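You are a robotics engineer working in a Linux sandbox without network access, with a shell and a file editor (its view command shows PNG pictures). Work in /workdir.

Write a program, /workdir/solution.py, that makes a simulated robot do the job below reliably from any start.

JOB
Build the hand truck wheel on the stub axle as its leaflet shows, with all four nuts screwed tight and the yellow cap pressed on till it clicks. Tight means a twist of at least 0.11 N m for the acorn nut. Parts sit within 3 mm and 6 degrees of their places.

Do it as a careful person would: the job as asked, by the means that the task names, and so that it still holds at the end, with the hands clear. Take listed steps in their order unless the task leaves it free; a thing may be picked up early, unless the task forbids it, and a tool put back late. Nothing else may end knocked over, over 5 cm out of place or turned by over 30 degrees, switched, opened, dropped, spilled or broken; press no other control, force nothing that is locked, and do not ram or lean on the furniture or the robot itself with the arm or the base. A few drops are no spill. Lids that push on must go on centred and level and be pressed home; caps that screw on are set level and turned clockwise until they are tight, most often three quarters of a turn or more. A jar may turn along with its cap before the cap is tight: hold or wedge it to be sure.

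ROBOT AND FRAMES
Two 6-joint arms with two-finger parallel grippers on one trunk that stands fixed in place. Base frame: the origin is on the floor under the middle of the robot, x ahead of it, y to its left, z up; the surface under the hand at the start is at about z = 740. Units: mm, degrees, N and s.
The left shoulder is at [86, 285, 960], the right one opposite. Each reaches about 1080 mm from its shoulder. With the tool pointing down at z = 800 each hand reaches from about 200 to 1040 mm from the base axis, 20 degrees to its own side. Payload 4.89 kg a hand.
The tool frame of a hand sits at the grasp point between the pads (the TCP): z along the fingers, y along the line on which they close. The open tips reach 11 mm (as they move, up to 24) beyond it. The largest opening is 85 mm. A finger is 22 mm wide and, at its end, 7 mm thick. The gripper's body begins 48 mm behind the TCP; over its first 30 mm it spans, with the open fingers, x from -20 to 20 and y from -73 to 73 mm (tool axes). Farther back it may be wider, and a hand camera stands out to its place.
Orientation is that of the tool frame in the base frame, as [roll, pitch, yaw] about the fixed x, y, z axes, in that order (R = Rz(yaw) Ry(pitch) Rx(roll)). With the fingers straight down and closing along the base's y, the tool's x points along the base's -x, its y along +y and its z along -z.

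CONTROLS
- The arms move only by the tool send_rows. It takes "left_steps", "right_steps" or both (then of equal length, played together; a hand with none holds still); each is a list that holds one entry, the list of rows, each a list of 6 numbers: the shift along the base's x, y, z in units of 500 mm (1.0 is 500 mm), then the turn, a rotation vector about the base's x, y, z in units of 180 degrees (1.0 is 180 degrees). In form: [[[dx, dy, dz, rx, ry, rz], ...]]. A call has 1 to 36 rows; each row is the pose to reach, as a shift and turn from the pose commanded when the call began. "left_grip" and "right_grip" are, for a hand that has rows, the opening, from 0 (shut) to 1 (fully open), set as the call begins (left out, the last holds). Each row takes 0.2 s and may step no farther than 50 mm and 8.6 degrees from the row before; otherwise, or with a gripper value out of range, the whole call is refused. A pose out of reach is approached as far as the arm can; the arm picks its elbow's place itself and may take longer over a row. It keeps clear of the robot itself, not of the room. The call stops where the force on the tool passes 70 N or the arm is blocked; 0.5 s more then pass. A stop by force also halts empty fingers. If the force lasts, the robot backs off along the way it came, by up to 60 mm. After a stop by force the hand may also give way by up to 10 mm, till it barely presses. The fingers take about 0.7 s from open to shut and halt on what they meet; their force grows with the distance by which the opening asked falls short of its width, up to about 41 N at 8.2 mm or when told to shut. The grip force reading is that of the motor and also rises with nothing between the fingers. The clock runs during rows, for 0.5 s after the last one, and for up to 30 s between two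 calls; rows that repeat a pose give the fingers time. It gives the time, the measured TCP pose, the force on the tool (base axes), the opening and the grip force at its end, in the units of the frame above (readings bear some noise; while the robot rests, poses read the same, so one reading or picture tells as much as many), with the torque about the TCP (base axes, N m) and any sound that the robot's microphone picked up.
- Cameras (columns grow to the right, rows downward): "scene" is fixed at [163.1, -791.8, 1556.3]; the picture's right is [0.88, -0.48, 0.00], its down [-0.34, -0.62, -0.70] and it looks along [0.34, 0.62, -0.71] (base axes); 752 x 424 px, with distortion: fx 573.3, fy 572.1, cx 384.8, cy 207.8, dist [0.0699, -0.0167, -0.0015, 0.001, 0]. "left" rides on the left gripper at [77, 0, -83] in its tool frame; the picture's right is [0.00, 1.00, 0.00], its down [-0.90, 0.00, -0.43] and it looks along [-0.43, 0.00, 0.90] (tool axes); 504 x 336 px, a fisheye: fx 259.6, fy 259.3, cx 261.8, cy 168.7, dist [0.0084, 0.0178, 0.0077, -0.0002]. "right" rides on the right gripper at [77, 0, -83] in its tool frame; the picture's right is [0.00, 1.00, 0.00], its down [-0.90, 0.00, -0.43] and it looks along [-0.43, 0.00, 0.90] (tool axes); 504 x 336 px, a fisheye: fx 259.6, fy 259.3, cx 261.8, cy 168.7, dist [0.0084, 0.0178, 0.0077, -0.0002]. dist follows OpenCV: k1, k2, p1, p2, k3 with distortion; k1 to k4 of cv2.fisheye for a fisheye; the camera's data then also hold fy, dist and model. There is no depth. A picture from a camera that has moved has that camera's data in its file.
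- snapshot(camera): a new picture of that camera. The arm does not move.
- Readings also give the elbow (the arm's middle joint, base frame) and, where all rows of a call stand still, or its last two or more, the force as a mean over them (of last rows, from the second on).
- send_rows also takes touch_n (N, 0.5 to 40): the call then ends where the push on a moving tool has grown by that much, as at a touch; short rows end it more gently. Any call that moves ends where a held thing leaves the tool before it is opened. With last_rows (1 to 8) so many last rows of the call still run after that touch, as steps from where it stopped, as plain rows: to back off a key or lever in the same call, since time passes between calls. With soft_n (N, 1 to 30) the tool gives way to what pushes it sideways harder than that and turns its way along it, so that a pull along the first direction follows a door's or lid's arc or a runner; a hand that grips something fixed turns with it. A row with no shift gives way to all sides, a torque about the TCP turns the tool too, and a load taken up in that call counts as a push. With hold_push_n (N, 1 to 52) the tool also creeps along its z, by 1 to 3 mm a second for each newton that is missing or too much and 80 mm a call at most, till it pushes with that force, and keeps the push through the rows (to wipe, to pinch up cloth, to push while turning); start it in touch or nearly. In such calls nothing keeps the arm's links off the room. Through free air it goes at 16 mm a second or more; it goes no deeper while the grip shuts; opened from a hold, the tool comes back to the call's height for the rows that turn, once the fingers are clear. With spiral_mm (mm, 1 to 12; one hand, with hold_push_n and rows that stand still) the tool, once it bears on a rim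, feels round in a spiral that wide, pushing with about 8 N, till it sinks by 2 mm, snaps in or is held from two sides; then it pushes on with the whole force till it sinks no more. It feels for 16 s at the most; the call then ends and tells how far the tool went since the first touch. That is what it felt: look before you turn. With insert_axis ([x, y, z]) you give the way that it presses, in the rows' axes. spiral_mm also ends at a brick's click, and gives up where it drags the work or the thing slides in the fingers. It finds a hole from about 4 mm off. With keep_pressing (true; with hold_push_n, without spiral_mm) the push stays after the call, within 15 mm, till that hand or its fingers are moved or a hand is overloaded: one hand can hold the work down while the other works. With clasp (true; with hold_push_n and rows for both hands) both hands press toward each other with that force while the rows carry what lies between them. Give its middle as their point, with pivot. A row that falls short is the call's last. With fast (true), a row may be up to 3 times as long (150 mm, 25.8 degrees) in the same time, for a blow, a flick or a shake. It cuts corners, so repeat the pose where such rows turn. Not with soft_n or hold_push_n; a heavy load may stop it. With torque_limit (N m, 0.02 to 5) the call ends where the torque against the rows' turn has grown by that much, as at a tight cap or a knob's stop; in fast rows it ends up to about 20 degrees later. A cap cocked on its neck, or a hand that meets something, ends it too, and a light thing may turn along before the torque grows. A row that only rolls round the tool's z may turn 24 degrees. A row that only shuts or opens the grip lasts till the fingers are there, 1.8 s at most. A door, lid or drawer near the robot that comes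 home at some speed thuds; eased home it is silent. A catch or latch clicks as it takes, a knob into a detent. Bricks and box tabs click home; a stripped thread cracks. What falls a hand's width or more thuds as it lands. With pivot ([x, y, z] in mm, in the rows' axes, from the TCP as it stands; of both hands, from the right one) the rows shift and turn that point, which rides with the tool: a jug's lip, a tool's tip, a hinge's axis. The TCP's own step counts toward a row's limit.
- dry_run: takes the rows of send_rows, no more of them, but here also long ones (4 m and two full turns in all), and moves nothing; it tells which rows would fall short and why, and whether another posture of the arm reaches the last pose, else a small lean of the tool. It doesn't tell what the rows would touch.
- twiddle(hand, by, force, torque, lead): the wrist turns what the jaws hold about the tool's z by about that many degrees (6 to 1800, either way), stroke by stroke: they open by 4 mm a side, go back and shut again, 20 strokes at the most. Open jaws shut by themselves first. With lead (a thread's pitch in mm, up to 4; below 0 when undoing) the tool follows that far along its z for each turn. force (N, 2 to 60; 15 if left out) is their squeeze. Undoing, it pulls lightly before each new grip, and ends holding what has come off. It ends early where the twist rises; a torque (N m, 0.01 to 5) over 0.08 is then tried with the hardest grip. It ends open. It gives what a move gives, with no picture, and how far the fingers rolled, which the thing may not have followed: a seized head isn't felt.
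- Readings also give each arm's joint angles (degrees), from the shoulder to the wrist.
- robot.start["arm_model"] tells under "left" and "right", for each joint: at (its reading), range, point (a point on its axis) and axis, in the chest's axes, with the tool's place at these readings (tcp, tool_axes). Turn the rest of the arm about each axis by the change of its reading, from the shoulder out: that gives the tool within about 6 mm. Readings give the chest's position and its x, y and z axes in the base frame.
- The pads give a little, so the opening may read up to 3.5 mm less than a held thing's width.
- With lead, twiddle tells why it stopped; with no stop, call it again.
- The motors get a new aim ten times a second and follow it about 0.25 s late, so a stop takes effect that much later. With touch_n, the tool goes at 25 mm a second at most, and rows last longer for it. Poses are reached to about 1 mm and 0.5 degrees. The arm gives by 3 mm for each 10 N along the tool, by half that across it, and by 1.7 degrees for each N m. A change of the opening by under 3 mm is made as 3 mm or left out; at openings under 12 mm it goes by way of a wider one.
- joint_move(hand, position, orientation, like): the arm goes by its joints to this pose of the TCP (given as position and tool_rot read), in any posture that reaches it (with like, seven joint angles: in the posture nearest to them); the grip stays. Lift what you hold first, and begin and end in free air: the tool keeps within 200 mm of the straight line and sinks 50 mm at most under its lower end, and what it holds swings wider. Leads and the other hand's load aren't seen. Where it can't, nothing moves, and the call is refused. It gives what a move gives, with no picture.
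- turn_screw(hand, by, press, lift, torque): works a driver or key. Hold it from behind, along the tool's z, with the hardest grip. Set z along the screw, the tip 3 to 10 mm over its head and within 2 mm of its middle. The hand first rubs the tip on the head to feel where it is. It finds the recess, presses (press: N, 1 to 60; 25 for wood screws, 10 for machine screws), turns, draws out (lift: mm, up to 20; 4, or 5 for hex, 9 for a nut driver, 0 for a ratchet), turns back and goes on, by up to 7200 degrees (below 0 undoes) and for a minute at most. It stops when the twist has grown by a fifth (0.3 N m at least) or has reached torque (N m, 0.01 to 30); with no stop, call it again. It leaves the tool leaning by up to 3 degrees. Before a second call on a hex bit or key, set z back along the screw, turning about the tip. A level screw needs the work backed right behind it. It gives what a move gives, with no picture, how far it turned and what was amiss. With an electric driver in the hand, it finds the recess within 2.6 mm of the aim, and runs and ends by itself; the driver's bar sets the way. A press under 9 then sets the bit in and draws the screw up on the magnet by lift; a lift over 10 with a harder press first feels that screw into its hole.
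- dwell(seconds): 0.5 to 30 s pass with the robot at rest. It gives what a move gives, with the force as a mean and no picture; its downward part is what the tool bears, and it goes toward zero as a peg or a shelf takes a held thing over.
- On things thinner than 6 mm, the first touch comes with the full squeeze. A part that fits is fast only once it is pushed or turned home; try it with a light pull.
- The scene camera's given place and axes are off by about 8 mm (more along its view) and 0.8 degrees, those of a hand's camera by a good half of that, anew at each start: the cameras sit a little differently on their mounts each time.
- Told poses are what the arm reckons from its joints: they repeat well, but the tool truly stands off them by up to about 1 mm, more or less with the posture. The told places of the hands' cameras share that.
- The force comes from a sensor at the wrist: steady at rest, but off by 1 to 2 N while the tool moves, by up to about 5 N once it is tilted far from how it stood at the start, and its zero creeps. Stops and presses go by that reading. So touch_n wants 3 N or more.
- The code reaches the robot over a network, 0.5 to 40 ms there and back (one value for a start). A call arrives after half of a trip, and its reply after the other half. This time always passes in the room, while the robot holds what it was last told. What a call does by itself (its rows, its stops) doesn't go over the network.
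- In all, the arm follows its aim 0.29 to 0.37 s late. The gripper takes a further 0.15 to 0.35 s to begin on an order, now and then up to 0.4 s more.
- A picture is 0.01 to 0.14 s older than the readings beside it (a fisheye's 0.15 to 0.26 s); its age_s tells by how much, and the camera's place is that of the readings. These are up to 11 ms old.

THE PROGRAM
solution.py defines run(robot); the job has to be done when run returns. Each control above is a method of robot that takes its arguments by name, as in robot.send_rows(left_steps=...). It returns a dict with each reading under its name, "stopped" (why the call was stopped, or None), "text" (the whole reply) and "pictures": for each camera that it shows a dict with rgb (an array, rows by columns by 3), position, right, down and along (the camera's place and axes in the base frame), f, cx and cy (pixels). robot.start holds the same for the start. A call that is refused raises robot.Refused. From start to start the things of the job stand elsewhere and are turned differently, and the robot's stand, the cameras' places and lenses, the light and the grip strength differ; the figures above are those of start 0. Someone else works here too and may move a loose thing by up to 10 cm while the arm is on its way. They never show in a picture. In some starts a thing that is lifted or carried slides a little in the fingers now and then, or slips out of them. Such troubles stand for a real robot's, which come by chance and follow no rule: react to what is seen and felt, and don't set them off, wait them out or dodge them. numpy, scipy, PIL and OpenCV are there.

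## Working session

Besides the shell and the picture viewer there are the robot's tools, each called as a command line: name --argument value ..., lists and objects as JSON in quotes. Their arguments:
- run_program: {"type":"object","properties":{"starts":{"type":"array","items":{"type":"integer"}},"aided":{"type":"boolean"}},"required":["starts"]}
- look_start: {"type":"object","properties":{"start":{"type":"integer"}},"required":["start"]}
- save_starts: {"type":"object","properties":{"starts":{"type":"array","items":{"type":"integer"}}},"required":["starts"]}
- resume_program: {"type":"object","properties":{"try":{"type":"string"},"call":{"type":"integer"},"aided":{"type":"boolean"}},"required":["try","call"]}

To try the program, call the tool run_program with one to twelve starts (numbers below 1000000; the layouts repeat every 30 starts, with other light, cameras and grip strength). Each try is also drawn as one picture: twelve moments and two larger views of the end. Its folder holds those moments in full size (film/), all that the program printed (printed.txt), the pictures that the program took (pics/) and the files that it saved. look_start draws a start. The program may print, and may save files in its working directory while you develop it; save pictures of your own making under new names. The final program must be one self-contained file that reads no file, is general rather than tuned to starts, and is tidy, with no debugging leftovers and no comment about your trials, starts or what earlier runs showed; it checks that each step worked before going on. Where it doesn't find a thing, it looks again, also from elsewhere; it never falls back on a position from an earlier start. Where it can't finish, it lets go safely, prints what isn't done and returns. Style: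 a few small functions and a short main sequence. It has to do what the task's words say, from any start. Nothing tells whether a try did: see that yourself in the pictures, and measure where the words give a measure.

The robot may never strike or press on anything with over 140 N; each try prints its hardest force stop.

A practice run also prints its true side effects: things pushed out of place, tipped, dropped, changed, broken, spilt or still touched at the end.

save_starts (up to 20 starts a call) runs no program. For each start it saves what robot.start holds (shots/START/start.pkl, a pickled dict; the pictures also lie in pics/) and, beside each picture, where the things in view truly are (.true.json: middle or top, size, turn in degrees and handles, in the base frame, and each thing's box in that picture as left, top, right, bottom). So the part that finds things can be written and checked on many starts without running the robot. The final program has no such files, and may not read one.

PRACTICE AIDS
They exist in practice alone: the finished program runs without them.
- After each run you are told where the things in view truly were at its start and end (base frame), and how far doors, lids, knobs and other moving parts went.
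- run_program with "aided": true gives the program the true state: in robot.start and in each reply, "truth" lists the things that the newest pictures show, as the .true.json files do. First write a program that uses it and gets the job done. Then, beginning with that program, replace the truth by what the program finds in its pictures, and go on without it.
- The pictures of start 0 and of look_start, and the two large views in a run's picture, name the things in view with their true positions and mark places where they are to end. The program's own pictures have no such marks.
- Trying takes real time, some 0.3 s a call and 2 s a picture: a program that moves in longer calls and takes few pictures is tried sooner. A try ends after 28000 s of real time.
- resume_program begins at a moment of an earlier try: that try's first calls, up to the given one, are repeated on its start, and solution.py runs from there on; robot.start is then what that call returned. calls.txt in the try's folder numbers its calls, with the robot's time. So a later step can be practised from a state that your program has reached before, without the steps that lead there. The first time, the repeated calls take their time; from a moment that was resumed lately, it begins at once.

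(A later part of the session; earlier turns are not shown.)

run_program --starts '[1,3,4,5,6,7,9,10,11,12,13,24]' --aided true

```text
start 1: the program ran to its end; ended at 309 s after 237 calls; force stops 0; side effects: none; picture: runs/013_start1/film.png
truly, at the start (base frame, mm): axle collar middle [442.0, -138.0, 748.0], turned -161.0 degrees; axle washer middle [775.0, -225.0, 755.0], turned -89.0 degrees; ball bearing middle [735.0, -91.0, 745.0], turned 113.0 degrees; wheel hub middle [408.0, -273.0, 766.0], turned -84.0 degrees; spacer sleeve middle [536.0, -77.0, 752.0], turned 79.0 degrees; ball bearing middle [710.0, -403.0, 745.0], turned 110.0 degrees; foam tire middle [473.0, 216.0, 766.0], turned 127.0 degrees; rim plate middle [629.0, -521.0, 746.0], turned -161.0 degrees; axle washer middle [780.0, -292.0, 755.0], turned -90.0 degrees; acorn nut middle [676.0, 230.0, 747.0], turned 22.0 degrees; acorn nut middle [755.0, 62.0, 747.0], turned 119.0 degrees; acorn nut middle [704.0, 287.0, 747.0], turned 159.0 degrees; acorn nut middle [704.0, 25.0, 747.0], turned 121.0 degrees; axle cap middle [723.0, -201.0, 751.0], turned -157.0 degrees
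truly, at the end (base frame, mm): axle collar middle [479.0, -90.0, 748.0], turned -166.0 degrees; axle washer middle [775.0, -224.0, 755.0], turned -68.0 degrees; ball bearing middle [736.0, -90.0, 745.0], turned 107.0 degrees; wheel hub middle [408.0, -272.0, 766.0], turned -84.0 degrees; spacer sleeve middle [536.0, -77.0, 752.0], turned 79.0 degrees; ball bearing middle [710.0, -403.0, 745.0], turned 102.0 degrees; foam tire middle [473.0, 214.0, 766.0], turned 127.0 degrees; rim plate middle [629.0, -521.0, 746.0], turned -161.0 degrees; axle washer middle [780.0, -292.0, 755.0], turned -90.0 degrees; acorn nut middle [676.0, 230.0, 747.0], turned 22.0 degrees; acorn nut middle [755.0, 62.0, 747.0], turned 119.0 degrees; acorn nut middle [704.0, 287.0, 747.0], turned 159.0 degrees; acorn nut middle [704.0, 25.0, 747.0], turned 121.0 degrees; axle cap middle [724.0, -201.0, 751.0], turned -157.0 degrees; wheel leaflet middle [936.0, -44.0, 873.0], turned -92.0 degrees

start 3: the program ran to its end; ended at 316 s after 237 calls; force stops 0; side effects: none; picture: runs/013_start3/film.png
truly, at the start (base frame, mm): axle collar middle [358.0, -427.0, 748.0], turned 57.0 degrees; axle washer middle [730.0, -328.0, 755.0], turned -90.0 degrees; ball bearing middle [461.0, -365.0, 745.0], turned 61.0 degrees; wheel hub middle [680.0, -99.0, 766.0], turned -25.0 degrees; spacer sleeve middle [603.0, -326.0, 752.0], turned -102.0 degrees; ball bearing middle [703.0, -226.0, 745.0], turned 75.0 degrees; foam tire middle [502.0, 134.0, 766.0], turned 71.0 degrees; rim plate middle [561.0, -549.0, 746.0], turned 94.0 degrees; axle washer middle [730.0, -392.0, 755.0], turned -90.0 degrees; acorn nut middle [570.0, 344.0, 747.0], turned -176.0 degrees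; acorn nut middle [696.0, 138.0, 747.0], turned -29.0 degrees; acorn nut middle [676.0, 265.0, 747.0], turned 46.0 degrees; acorn nut middle [581.0, 299.0, 747.0], turned -124.0 degrees; axle cap middle [450.0, -180.0, 751.0], turned 23.0 degrees; wheel leaflet middle [891.0, -208.0, 873.0], turned -88.0 degrees
truly, at the end (base frame, mm): axle collar middle [358.0, -427.0, 748.0], turned 58.0 degrees; axle washer middle [730.0, -328.0, 755.0], turned -90.0 degrees; ball bearing middle [497.0, -454.0, 745.0], turned 63.0 degrees; wheel hub middle [680.0, -99.0, 766.0], turned -25.0 degrees; spacer sleeve middle [633.0, -344.0, 751.0], turned -139.0 degrees; ball bearing middle [703.0, -226.0, 745.0], turned 75.0 degrees; foam tire middle [502.0, 133.0, 766.0], turned 71.0 degrees; rim plate middle [561.0, -549.0, 746.0], turned 98.0 degrees; axle washer middle [730.0, -391.0, 755.0], turned -100.0 degrees; acorn nut middle [570.0, 344.0, 747.0], turned -176.0 degrees; acorn nut middle [696.0, 138.0, 747.0], turned -29.0 degrees; acorn nut middle [676.0, 265.0, 747.0], turned 46.0 degrees; acorn nut middle [581.0, 299.0, 747.0], turned -124.0 degrees; axle cap middle [450.0, -180.0, 751.0], turned 23.0 degrees

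start 4: the program ran to its end; ended at 301 s after 231 calls; force stops 0; side effects: none; picture: runs/013_start4/film.png
truly, at the start (base frame, mm): axle collar middle [725.0, -155.0, 748.0], turned -173.0 degrees; axle washer middle [780.0, -378.0, 755.0], turned -90.0 degrees; ball bearing middle [730.0, -293.0, 745.0], turned 157.0 degrees; wheel hub middle [508.0, -297.0, 766.0], turned -78.0 degrees; spacer sleeve middle [749.0, -209.0, 752.0], turned 83.0 degrees; ball bearing middle [681.0, -414.0, 745.0], turned 143.0 degrees; foam tire middle [454.0, -20.0, 766.0], turned 174.0 degrees; rim plate middle [517.0, -518.0, 746.0], turned -5.0 degrees; axle washer middle [780.0, -442.0, 755.0], turned -90.0 degrees; acorn nut middle [680.0, -95.0, 747.0], turned -126.0 degrees; acorn nut middle [867.0, 113.0, 747.0], turned 99.0 degrees; acorn nut middle [705.0, 121.0, 747.0], turned 68.0 degrees; acorn nut middle [550.0, 135.0, 747.0], turned 38.0 degrees; axle cap middle [643.0, -327.0, 751.0], turned -140.0 degrees; wheel leaflet middle [944.0, -184.0, 873.0], turned -89.0 degrees
truly, at the end (base frame, mm): axle collar middle [725.0, -156.0, 748.0], turned -163.0 degrees; axle washer middle [780.0, -378.0, 755.0], turned -90.0 degrees; ball bearing middle [718.0, -283.0, 745.0], turned 176.0 degrees; wheel hub middle [509.0, -297.0, 766.0], turned -78.0 degrees; spacer sleeve middle [749.0, -209.0, 752.0], turned 66.0 degrees; ball bearing middle [680.0, -415.0, 745.0], turned 143.0 degrees; foam tire middle [454.0, -21.0, 766.0], turned 172.0 degrees; rim plate middle [517.0, -518.0, 746.0], turned -5.0 degrees; axle washer middle [781.0, -442.0, 755.0], turned -90.0 degrees; acorn nut middle [761.0, -125.0, 747.0], turned -144.0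 degrees; acorn nut middle [867.0, 113.0, 747.0], turned 99.0 degrees; acorn nut middle [705.0, 121.0, 747.0], turned 68.0 degrees; acorn nut middle [550.0, 135.0, 747.0], turned 38.0 degrees; axle cap middle [643.0, -327.0, 751.0], turned -140.0 degrees

start 5: the program ran to its end; ended at 320 s after 237 calls; force stops 0; side effects: none; picture: runs/013_start5/film.png
truly, at the start (base frame, mm): axle collar middle [435.0, -79.0, 748.0], turned -43.0 degrees; axle washer middle [730.0, -278.0, 755.0], turned -90.0 degrees; ball bearing middle [735.0, -145.0, 745.0], turned -15.0 degrees; wheel hub middle [403.0, -243.0, 766.0], turned -129.0 degrees; spacer sleeve middle [528.0, -426.0, 752.0], turned -7.0 degrees; ball bearing middle [740.0, -476.0, 745.0], turned -108.0 degrees; foam tire middle [584.0, 151.0, 766.0], turned -146.0 degrees; rim plate middle [477.0, -564.0, 746.0], turned 100.0 degrees; axle washer middle [728.0, -334.0, 755.0], turned -93.0 degrees; acorn nut middle [386.0, -14.0, 747.0], turned -88.0 degrees; acorn nut middle [392.0, 325.0, 747.0], turned 159.0 degrees; acorn nut middle [647.0, 333.0, 747.0], turned -39.0 degrees; acorn nut middle [802.0, 297.0, 747.0], turned -56.0 degrees; axle cap middle [634.0, -312.0, 751.0], turned 168.0 degrees; wheel leaflet middle [895.0, -179.0, 873.0], turned -92.0 degrees
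truly, at the end (base frame, mm): axle collar middle [465.0, 5.0, 748.0], turned -41.0 degrees; axle washer middle [730.0, -278.0, 755.0], turned -90.0 degrees; ball bearing middle [735.0, -145.0, 745.0], turned -15.0 degrees; wheel hub middle [403.0, -243.0, 766.0], turned -128.0 degrees; spacer sleeve middle [528.0, -425.0, 752.0], turned -7.0 degrees; ball bearing middle [740.0, -475.0, 745.0], turned -107.0 degrees; foam tire middle [584.0, 149.0, 766.0], turned -146.0 degrees; rim plate middle [477.0, -564.0, 746.0], turned 100.0 degrees; axle washer middle [728.0, -334.0, 755.0], turned -93.0 degrees; acorn nut middle [386.0, -14.0, 747.0], turned -88.0 degrees; acorn nut middle [392.0, 325.0, 747.0], turned 159.0 degrees; acorn nut middle [647.0, 333.0, 747.0], turned -39.0 degrees; acorn nut middle [802.0, 297.0, 747.0], turned -56.0 degrees; axle cap middle [634.0, -312.0, 751.0], turned 167.0 degrees

start 6: the program ran to its end; ended at 287 s after 231 calls; force stops 0; side effects: none; picture: runs/013_start6/film.png
truly, at the start (base frame, mm): axle collar middle [738.0, -163.0, 748.0], turned 140.0 degrees; axle washer middle [780.0, -328.0, 755.0], turned -90.0 degrees; ball bearing middle [600.0, -243.0, 745.0], turned -100.0 degrees; wheel hub middle [462.0, -235.0, 766.0], turned 93.0 degrees; spacer sleeve middle [661.0, -233.0, 752.0], turned 118.0 degrees; ball bearing middle [794.0, -562.0, 745.0], turned -72.0 degrees; foam tire middle [659.0, 17.0, 766.0], turned -59.0 degrees; rim plate middle [649.0, -370.0, 746.0], turned -121.0 degrees; axle washer middle [775.0, -389.0, 755.0], turned -94.0 degrees; acorn nut middle [422.0, -71.0, 747.0], turned -148.0 degrees; acorn nut middle [853.0, 288.0, 747.0], turned -170.0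 degrees; acorn nut middle [936.0, 187.0, 747.0], turned -103.0 degrees; acorn nut middle [587.0, 185.0, 747.0], turned 4.0 degrees; axle cap middle [700.0, -491.0, 751.0], turned 122.0 degrees
truly, at the end (base frame, mm): axle collar middle [738.0, -162.0, 748.0], turned 140.0 degrees; axle washer middle [780.0, -328.0, 755.0], turned -90.0 degrees; ball bearing middle [600.0, -242.0, 745.0], turned -102.0 degrees; wheel hub middle [462.0, -234.0, 766.0], turned 93.0 degrees; spacer sleeve middle [662.0, -232.0, 752.0], turned 112.0 degrees; ball bearing middle [794.0, -561.0, 745.0], turned -73.0 degrees; foam tire middle [659.0, 16.0, 766.0], turned -59.0 degrees; rim plate middle [649.0, -369.0, 746.0], turned -121.0 degrees; axle washer middle [776.0, -389.0, 755.0], turned -94.0 degrees; acorn nut middle [422.0, -71.0, 747.0], turned -148.0 degrees; acorn nut middle [853.0, 288.0, 747.0], turned -170.0 degrees; acorn nut middle [936.0, 187.0, 747.0], turned -103.0 degrees; acorn nut middle [587.0, 185.0, 747.0], turned 4.0 degrees; axle cap middle [700.0, -490.0, 751.0], turned 121.0 degrees

start 7: the program ran to its end; ended at 290 s after 220 calls; force stops 0; side effects: none; picture: runs/013_start7/film.png
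truly, at the start (base frame, mm): axle collar middle [761.0, 27.0, 748.0], turned 93.0 degrees; axle washer middle [780.0, -328.0, 755.0], turned -90.0 degrees; ball bearing middle [501.0, -220.0, 745.0], turned 19.0 degrees; wheel hub middle [609.0, -350.0, 766.0], turned -75.0 degrees; spacer sleeve middle [778.0, -232.0, 752.0], turned -137.0 degrees; ball bearing middle [725.0, -444.0, 745.0], turned 166.0 degrees; foam tire middle [846.0, 286.0, 766.0], turned 143.0 degrees; rim plate middle [676.0, -622.0, 746.0], turned 145.0 degrees; axle washer middle [780.0, -392.0, 755.0], turned -90.0 degrees; acorn nut middle [472.0, -154.0, 747.0], turned 151.0 degrees; acorn nut middle [726.0, 72.0, 747.0], turned -131.0 degrees; acorn nut middle [482.0, 214.0, 747.0], turned 40.0 degrees; acorn nut middle [611.0, 198.0, 747.0], turned 155.0 degrees; axle cap middle [694.0, -54.0, 751.0], turned 28.0 degrees; wheel leaflet middle [919.0, -157.0, 873.0], turned -88.0 degrees
truly, at the end (base frame, mm): axle collar middle [761.0, 26.0, 748.0], turned 93.0 degrees; axle washer middle [780.0, -327.0, 755.0], turned -90.0 degrees; ball bearing middle [501.0, -221.0, 745.0], turned 18.0 degrees; wheel hub middle [609.0, -350.0, 766.0], turned -75.0 degrees; spacer sleeve middle [778.0, -233.0, 752.0], turned -137.0 degrees; ball bearing middle [725.0, -444.0, 745.0], turned 166.0 degrees; foam tire middle [846.0, 286.0, 766.0], turned 143.0 degrees; rim plate middle [675.0, -623.0, 746.0], turned 146.0 degrees; axle washer middle [780.0, -392.0, 755.0], turned -90.0 degrees; acorn nut middle [472.0, -154.0, 747.0], turned 151.0 degrees; acorn nut middle [726.0, 72.0, 747.0], turned -131.0 degrees; acorn nut middle [443.0, 138.0, 747.0], turned -5.0 degrees; acorn nut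 middle [611.0, 198.0, 747.0], turned 155.0 degrees; axle cap middle [694.0, -54.0, 751.0], turned 27.0 degrees

start 9: the program ran to its end; ended at 249 s after 184 calls; force stops 0; side effects: none; picture: runs/013_start9/film.png
truly, at the start (base frame, mm): axle collar middle [777.0, -508.0, 748.0], turned 104.0 degrees; axle washer middle [878.0, -273.0, 755.0], turned -88.0 degrees; ball bearing middle [470.0, -327.0, 745.0], turned 116.0 degrees; wheel hub middle [744.0, -304.0, 766.0], turned -121.0 degrees; spacer sleeve middle [869.0, -125.0, 752.0], turned 56.0 degrees; ball bearing middle [860.0, -445.0, 745.0], turned -12.0 degrees; foam tire middle [757.0, 198.0, 766.0], turned 171.0 degrees; rim plate middle [590.0, -547.0, 746.0], turned 143.0 degrees; axle washer middle [880.0, -342.0, 755.0], turned -90.0 degrees; acorn nut middle [564.0, 60.0, 747.0], turned 130.0 degrees; acorn nut middle [889.0, 342.0, 747.0], turned 102.0 degrees; acorn nut middle [669.0, 31.0, 747.0], turned -77.0 degrees; acorn nut middle [841.0, 381.0, 747.0], turned -11.0 degrees; axle cap middle [1015.0, -389.0, 751.0], turned 18.0 degrees
truly, at the end (base frame, mm): axle collar middle [777.0, -509.0, 748.0], turned 106.0 degrees; axle washer middle [879.0, -273.0, 755.0], turned -77.0 degrees; ball bearing middle [470.0, -327.0, 745.0], turned 110.0 degrees; wheel hub middle [745.0, -305.0, 766.0], turned -121.0 degrees; spacer sleeve middle [869.0, -125.0, 752.0], turned 56.0 degrees; ball bearing middle [860.0, -446.0, 745.0], turned -13.0 degrees; foam tire middle [757.0, 198.0, 766.0], turned 171.0 degrees; rim plate middle [590.0, -548.0, 746.0], turned 143.0 degrees; axle washer middle [880.0, -341.0, 755.0], turned -77.0 degrees; acorn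 nut middle [564.0, 60.0, 747.0], turned 130.0 degrees; acorn nut middle [889.0, 342.0, 747.0], turned 102.0 degrees; acorn nut middle [669.0, 31.0, 747.0], turned -77.0 degrees; acorn nut middle [841.0, 381.0, 747.0], turned -11.0 degrees; axle cap middle [1015.0, -389.0, 751.0], turned 18.0 degrees

start 10: the program ran to its end; ended at 292 s after 219 calls; force stops 0; side effects: none; picture: runs/013_start10/film.png
truly, at the start (base frame, mm): axle collar middle [651.0, -307.0, 748.0], turned -173.0 degrees; axle washer middle [826.0, -279.0, 755.0], turned -94.0 degrees; ball bearing middle [833.0, -71.0, 745.0], turned 38.0 degrees; wheel hub middle [523.0, -240.0, 766.0], turned 94.0 degrees; spacer sleeve middle [762.0, -151.0, 752.0], turned 159.0 degrees; ball bearing middle [752.0, -272.0, 745.0], turned -73.0 degrees; foam tire middle [516.0, 117.0, 766.0], turned -81.0 degrees; rim plate middle [496.0, -475.0, 746.0], turned 101.0 degrees; axle washer middle [830.0, -342.0, 755.0], turned -90.0 degrees; acorn nut middle [725.0, 207.0, 747.0], turned -46.0 degrees; acorn nut middle [729.0, 267.0, 747.0], turned -155.0 degrees; acorn nut middle [536.0, 276.0, 747.0], turned -63.0 degrees; acorn nut middle [696.0, 328.0, 747.0], turned 97.0 degrees; axle cap middle [951.0, -356.0, 751.0], turned 35.0 degrees
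truly, at the end (base frame, mm): axle collar middle [651.0, -307.0, 748.0], turned -173.0 degrees; axle washer middle [826.0, -280.0, 755.0], turned -94.0 degrees; ball bearing middle [833.0, -71.0, 745.0], turned 39.0 degrees; wheel hub middle [523.0, -240.0, 766.0], turned 95.0 degrees; spacer sleeve middle [762.0, -151.0, 752.0], turned 158.0 degrees; ball bearing middle [752.0, -272.0, 745.0], turned -74.0 degrees; foam tire middle [517.0, 115.0, 766.0], turned -81.0 degrees; rim plate middle [496.0, -475.0, 746.0], turned 102.0 degrees; axle washer middle [830.0, -342.0, 755.0], turned -90.0 degrees; acorn nut middle [725.0, 207.0, 747.0], turned -46.0 degrees; acorn nut middle [729.0, 267.0, 747.0], turned -155.0 degrees; acorn nut middle [536.0, 276.0, 747.0], turned -63.0 degrees; acorn nut middle [696.0, 328.0, 747.0], turned 97.0 degrees; axle cap middle [951.0, -356.0, 751.0], turned 35.0 degrees

start 11: the program ran to its end; ended at 307 s after 231 calls; force stops 0; side effects: none; picture: runs/013_start11/film.png
truly, at the start (base frame, mm): axle collar middle [701.0, -180.0, 748.0], turned -31.0 degrees; axle washer middle [780.0, -328.0, 755.0], turned -90.0 degrees; ball bearing middle [860.0, -432.0, 745.0], turned -171.0 degrees; wheel hub middle [507.0, -300.0, 766.0], turned 122.0 degrees; spacer sleeve middle [826.0, -484.0, 752.0], turned -32.0 degrees; ball bearing middle [762.0, -184.0, 745.0], turned 54.0 degrees; foam tire middle [478.0, 43.0, 766.0], turned -147.0 degrees; rim plate middle [532.0, -530.0, 746.0], turned -136.0 degrees; axle washer middle [780.0, -392.0, 755.0], turned -90.0 degrees; acorn nut middle [729.0, 296.0, 747.0], turned -34.0 degrees; acorn nut middle [788.0, 24.0, 747.0], turned -127.0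 degrees; acorn nut middle [774.0, -90.0, 747.0], turned 26.0 degrees; acorn nut middle [723.0, 248.0, 747.0], turned 141.0 degrees; axle cap middle [884.0, -488.0, 751.0], turned 140.0 degrees
truly, at the end (base frame, mm): axle collar middle [701.0, -180.0, 748.0], turned -30.0 degrees; axle washer middle [780.0, -328.0, 755.0], turned -90.0 degrees; ball bearing middle [860.0, -432.0, 745.0], turned -171.0 degrees; wheel hub middle [358.0, -220.0, 766.0], turned 62.0 degrees; spacer sleeve middle [676.0, -242.0, 751.0], turned -61.0 degrees; ball bearing middle [762.0, -184.0, 745.0], turned 47.0 degrees; foam tire middle [478.0, 41.0, 766.0], turned -147.0 degrees; rim plate middle [531.0, -530.0, 746.0], turned -135.0 degrees; axle washer middle [780.0, -392.0, 755.0], turned -90.0 degrees; acorn nut middle [729.0, 296.0, 747.0], turned -34.0 degrees; acorn nut middle [788.0, 24.0, 747.0], turned -127.0 degrees; acorn nut middle [774.0, -90.0, 747.0], turned 26.0 degrees; acorn nut middle [723.0, 248.0, 747.0], turned 141.0 degrees; axle cap middle [883.0, -486.0, 751.0], turned 163.0 degrees

start 12: the program ran to its end; ended at 320 s after 237 calls; force stops 0; side effects: none; picture: runs/013_start12/film.png
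truly, at the start (base frame, mm): axle collar middle [400.0, -212.0, 748.0], turned -178.0 degrees; axle washer middle [727.0, -376.0, 755.0], turned -94.0 degrees; ball bearing middle [693.0, -170.0, 745.0], turned 114.0 degrees; wheel hub middle [588.0, -401.0, 766.0], turned 141.0 degrees; spacer sleeve middle [313.0, -347.0, 752.0], turned 2.0 degrees; ball bearing middle [711.0, -622.0, 745.0], turned -139.0 degrees; foam tire middle [405.0, 41.0, 766.0], turned 125.0 degrees; rim plate middle [472.0, -612.0, 746.0], turned 10.0 degrees; axle washer middle [728.0, -447.0, 755.0], turned -84.0 degrees; acorn nut middle [329.0, 280.0, 747.0], turned -151.0 degrees; acorn nut middle [597.0, 272.0, 747.0], turned -151.0 degrees; acorn nut middle [685.0, -29.0, 747.0], turned 36.0 degrees; acorn nut middle [768.0, 108.0, 747.0], turned 13.0 degrees; axle cap middle [439.0, -292.0, 751.0], turned -1.0 degrees; wheel leaflet middle [872.0, -266.0, 873.0], turned -88.0 degrees
truly, at the end (base frame, mm): axle collar middle [399.0, -212.0, 748.0], turned -178.0 degrees; axle washer middle [728.0, -376.0, 755.0], turned -94.0 degrees; ball bearing middle [693.0, -169.0, 745.0], turned 114.0 degrees; wheel hub middle [588.0, -400.0, 766.0], turned 141.0 degrees; spacer sleeve middle [313.0, -347.0, 752.0], turned 2.0 degrees; ball bearing middle [711.0, -622.0, 745.0], turned -138.0 degrees; foam tire middle [405.0, 40.0, 766.0], turned 125.0 degrees; rim plate middle [473.0, -612.0, 746.0], turned 10.0 degrees; axle washer middle [728.0, -447.0, 755.0], turned -84.0 degrees; acorn nut middle [597.0, 272.0, 747.0], turned -151.0 degrees; acorn nut middle [685.0, -29.0, 747.0], turned 36.0 degrees; acorn nut middle [768.0, 108.0, 747.0], turned 13.0 degrees; axle cap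 middle [439.0, -292.0, 751.0], turned -2.0 degrees; wheel leaflet middle [872.0, -266.0, 873.0], turned -88.0 degrees

start 13: the program ran to its end; ended at 317 s after 237 calls; force stops 0; side effects: none; picture: runs/013_start13/film.png
truly, at the start (base frame, mm): axle collar middle [453.0, -417.0, 748.0], turned -102.0 degrees; axle washer middle [730.0, -328.0, 755.0], turned -90.0 degrees; ball bearing middle [384.0, -351.0, 745.0], turned -70.0 degrees; wheel hub middle [382.0, -230.0, 766.0], turned 17.0 degrees; spacer sleeve middle [555.0, -296.0, 752.0], turned -88.0 degrees; ball bearing middle [747.0, -577.0, 745.0], turned 36.0 degrees; foam tire middle [561.0, 26.0, 766.0], turned 143.0 degrees; rim plate middle [438.0, -572.0, 746.0], turned 9.0 degrees; axle washer middle [730.0, -392.0, 755.0], turned -90.0 degrees; acorn nut middle [582.0, 280.0, 747.0], turned -83.0 degrees; acorn nut middle [787.0, 186.0, 747.0], turned -177.0 degrees; acorn nut middle [504.0, 196.0, 747.0], turned 161.0 degrees; acorn nut middle [685.0, 351.0, 747.0], turned -36.0 degrees; axle cap middle [889.0, -371.0, 751.0], turned 43.0 degrees; wheel leaflet middle [848.0, -76.0, 873.0], turned -90.0 degrees
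truly, at the end (base frame, mm): axle collar middle [452.0, -417.0, 748.0], turned -102.0 degrees; axle washer middle [731.0, -329.0, 755.0], turned -90.0 degrees; ball bearing middle [296.0, -344.0, 745.0], turned -67.0 degrees; wheel hub middle [383.0, -230.0, 766.0], turned 17.0 degrees; spacer sleeve middle [555.0, -296.0, 752.0], turned -87.0 degrees; ball bearing middle [747.0, -577.0, 745.0], turned 36.0 degrees; foam tire middle [562.0, 25.0, 766.0], turned 144.0 degrees; rim plate middle [438.0, -572.0, 746.0], turned 9.0 degrees; axle washer middle [731.0, -392.0, 755.0], turned -90.0 degrees; acorn nut middle [582.0, 280.0, 747.0], turned -83.0 degrees; acorn nut middle [787.0, 186.0, 747.0], turned -177.0 degrees; acorn nut middle [504.0, 196.0, 747.0], turned 161.0 degrees; acorn nut middle [685.0, 351.0, 747.0], turned -36.0 degrees; axle cap middle [889.0, -371.0, 751.0], turned 42.0 degrees

start 24: the program ran to its end; ended at 298 s after 225 calls; force stops 0; side effects: none; picture: runs/013_start24/film.png
truly, at the start (base frame, mm): axle collar middle [455.0, -167.0, 748.0], turned -128.0 degrees; axle washer middle [730.0, -378.0, 755.0], turned -90.0 degrees; ball bearing middle [657.0, -527.0, 745.0], turned -111.0 degrees; wheel hub middle [523.0, -446.0, 766.0], turned -108.0 degrees; spacer sleeve middle [376.0, -285.0, 752.0], turned 166.0 degrees; ball bearing middle [704.0, -604.0, 745.0], turned -162.0 degrees; foam tire middle [572.0, 2.0, 766.0], turned -177.0 degrees; rim plate middle [473.0, -649.0, 746.0], turned 67.0 degrees; axle washer middle [721.0, -446.0, 753.0], turned -87.0 degrees; acorn nut middle [490.0, 219.0, 747.0], turned 173.0 degrees; acorn nut middle [539.0, 172.0, 747.0], turned 168.0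 degrees; acorn nut middle [377.0, 166.0, 747.0], turned -33.0 degrees; acorn nut middle [738.0, 72.0, 747.0], turned -113.0 degrees; axle cap middle [678.0, -240.0, 751.0], turned 74.0 degrees; wheel leaflet middle [889.0, -200.0, 873.0], turned -90.0 degrees
truly, at the end (base frame, mm): axle collar middle [454.0, -167.0, 748.0], turned -128.0 degrees; axle washer middle [730.0, -378.0, 755.0], turned -90.0 degrees; ball bearing middle [657.0, -526.0, 745.0], turned -110.0 degrees; wheel hub middle [523.0, -445.0, 766.0], turned -108.0 degrees; spacer sleeve middle [376.0, -285.0, 752.0], turned 166.0 degrees; ball bearing middle [657.0, -623.0, 745.0], turned -163.0 degrees; foam tire middle [572.0, 1.0, 766.0], turned -177.0 degrees; rim plate middle [473.0, -649.0, 746.0], turned 67.0 degrees; axle washer middle [721.0, -446.0, 753.0], turned -87.0 degrees; acorn nut middle [490.0, 219.0, 747.0], turned 173.0 degrees; acorn nut middle [539.0, 172.0, 747.0], turned 168.0 degrees; acorn nut middle [377.0, 166.0, 747.0], turned -33.0 degrees; acorn nut middle [738.0, 72.0, 747.0], turned -113.0 degrees; axle cap middle [679.0, -240.0, 751.0], turned 73.0 degrees; wheel leaflet middle [889.0, -200.0, 873.0], turned -90.0 degrees
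```

```bash
cd /workdir; ls; ls dev runs
```

```text
dev
out
pics
runs
shots
solution.py
start0
dev:
base.py
cal1.py
collect_close.py
collect_survey.py
geo.py
geo2.py
meas.py
mont.py
motion.py
show.py
sv.py
undist.py

runs:
003_start0
004_start0
005_start0
006_start0
007_start0
008_start0
009_start0
010_start0
011_start0
012_start19
012_start2
012_start27
012_start8
013_start1
013_start10
013_start11
013_start12
013_start13
013_start24
013_start3
013_start4
013_start5
013_start6
013_start7
013_start9
```

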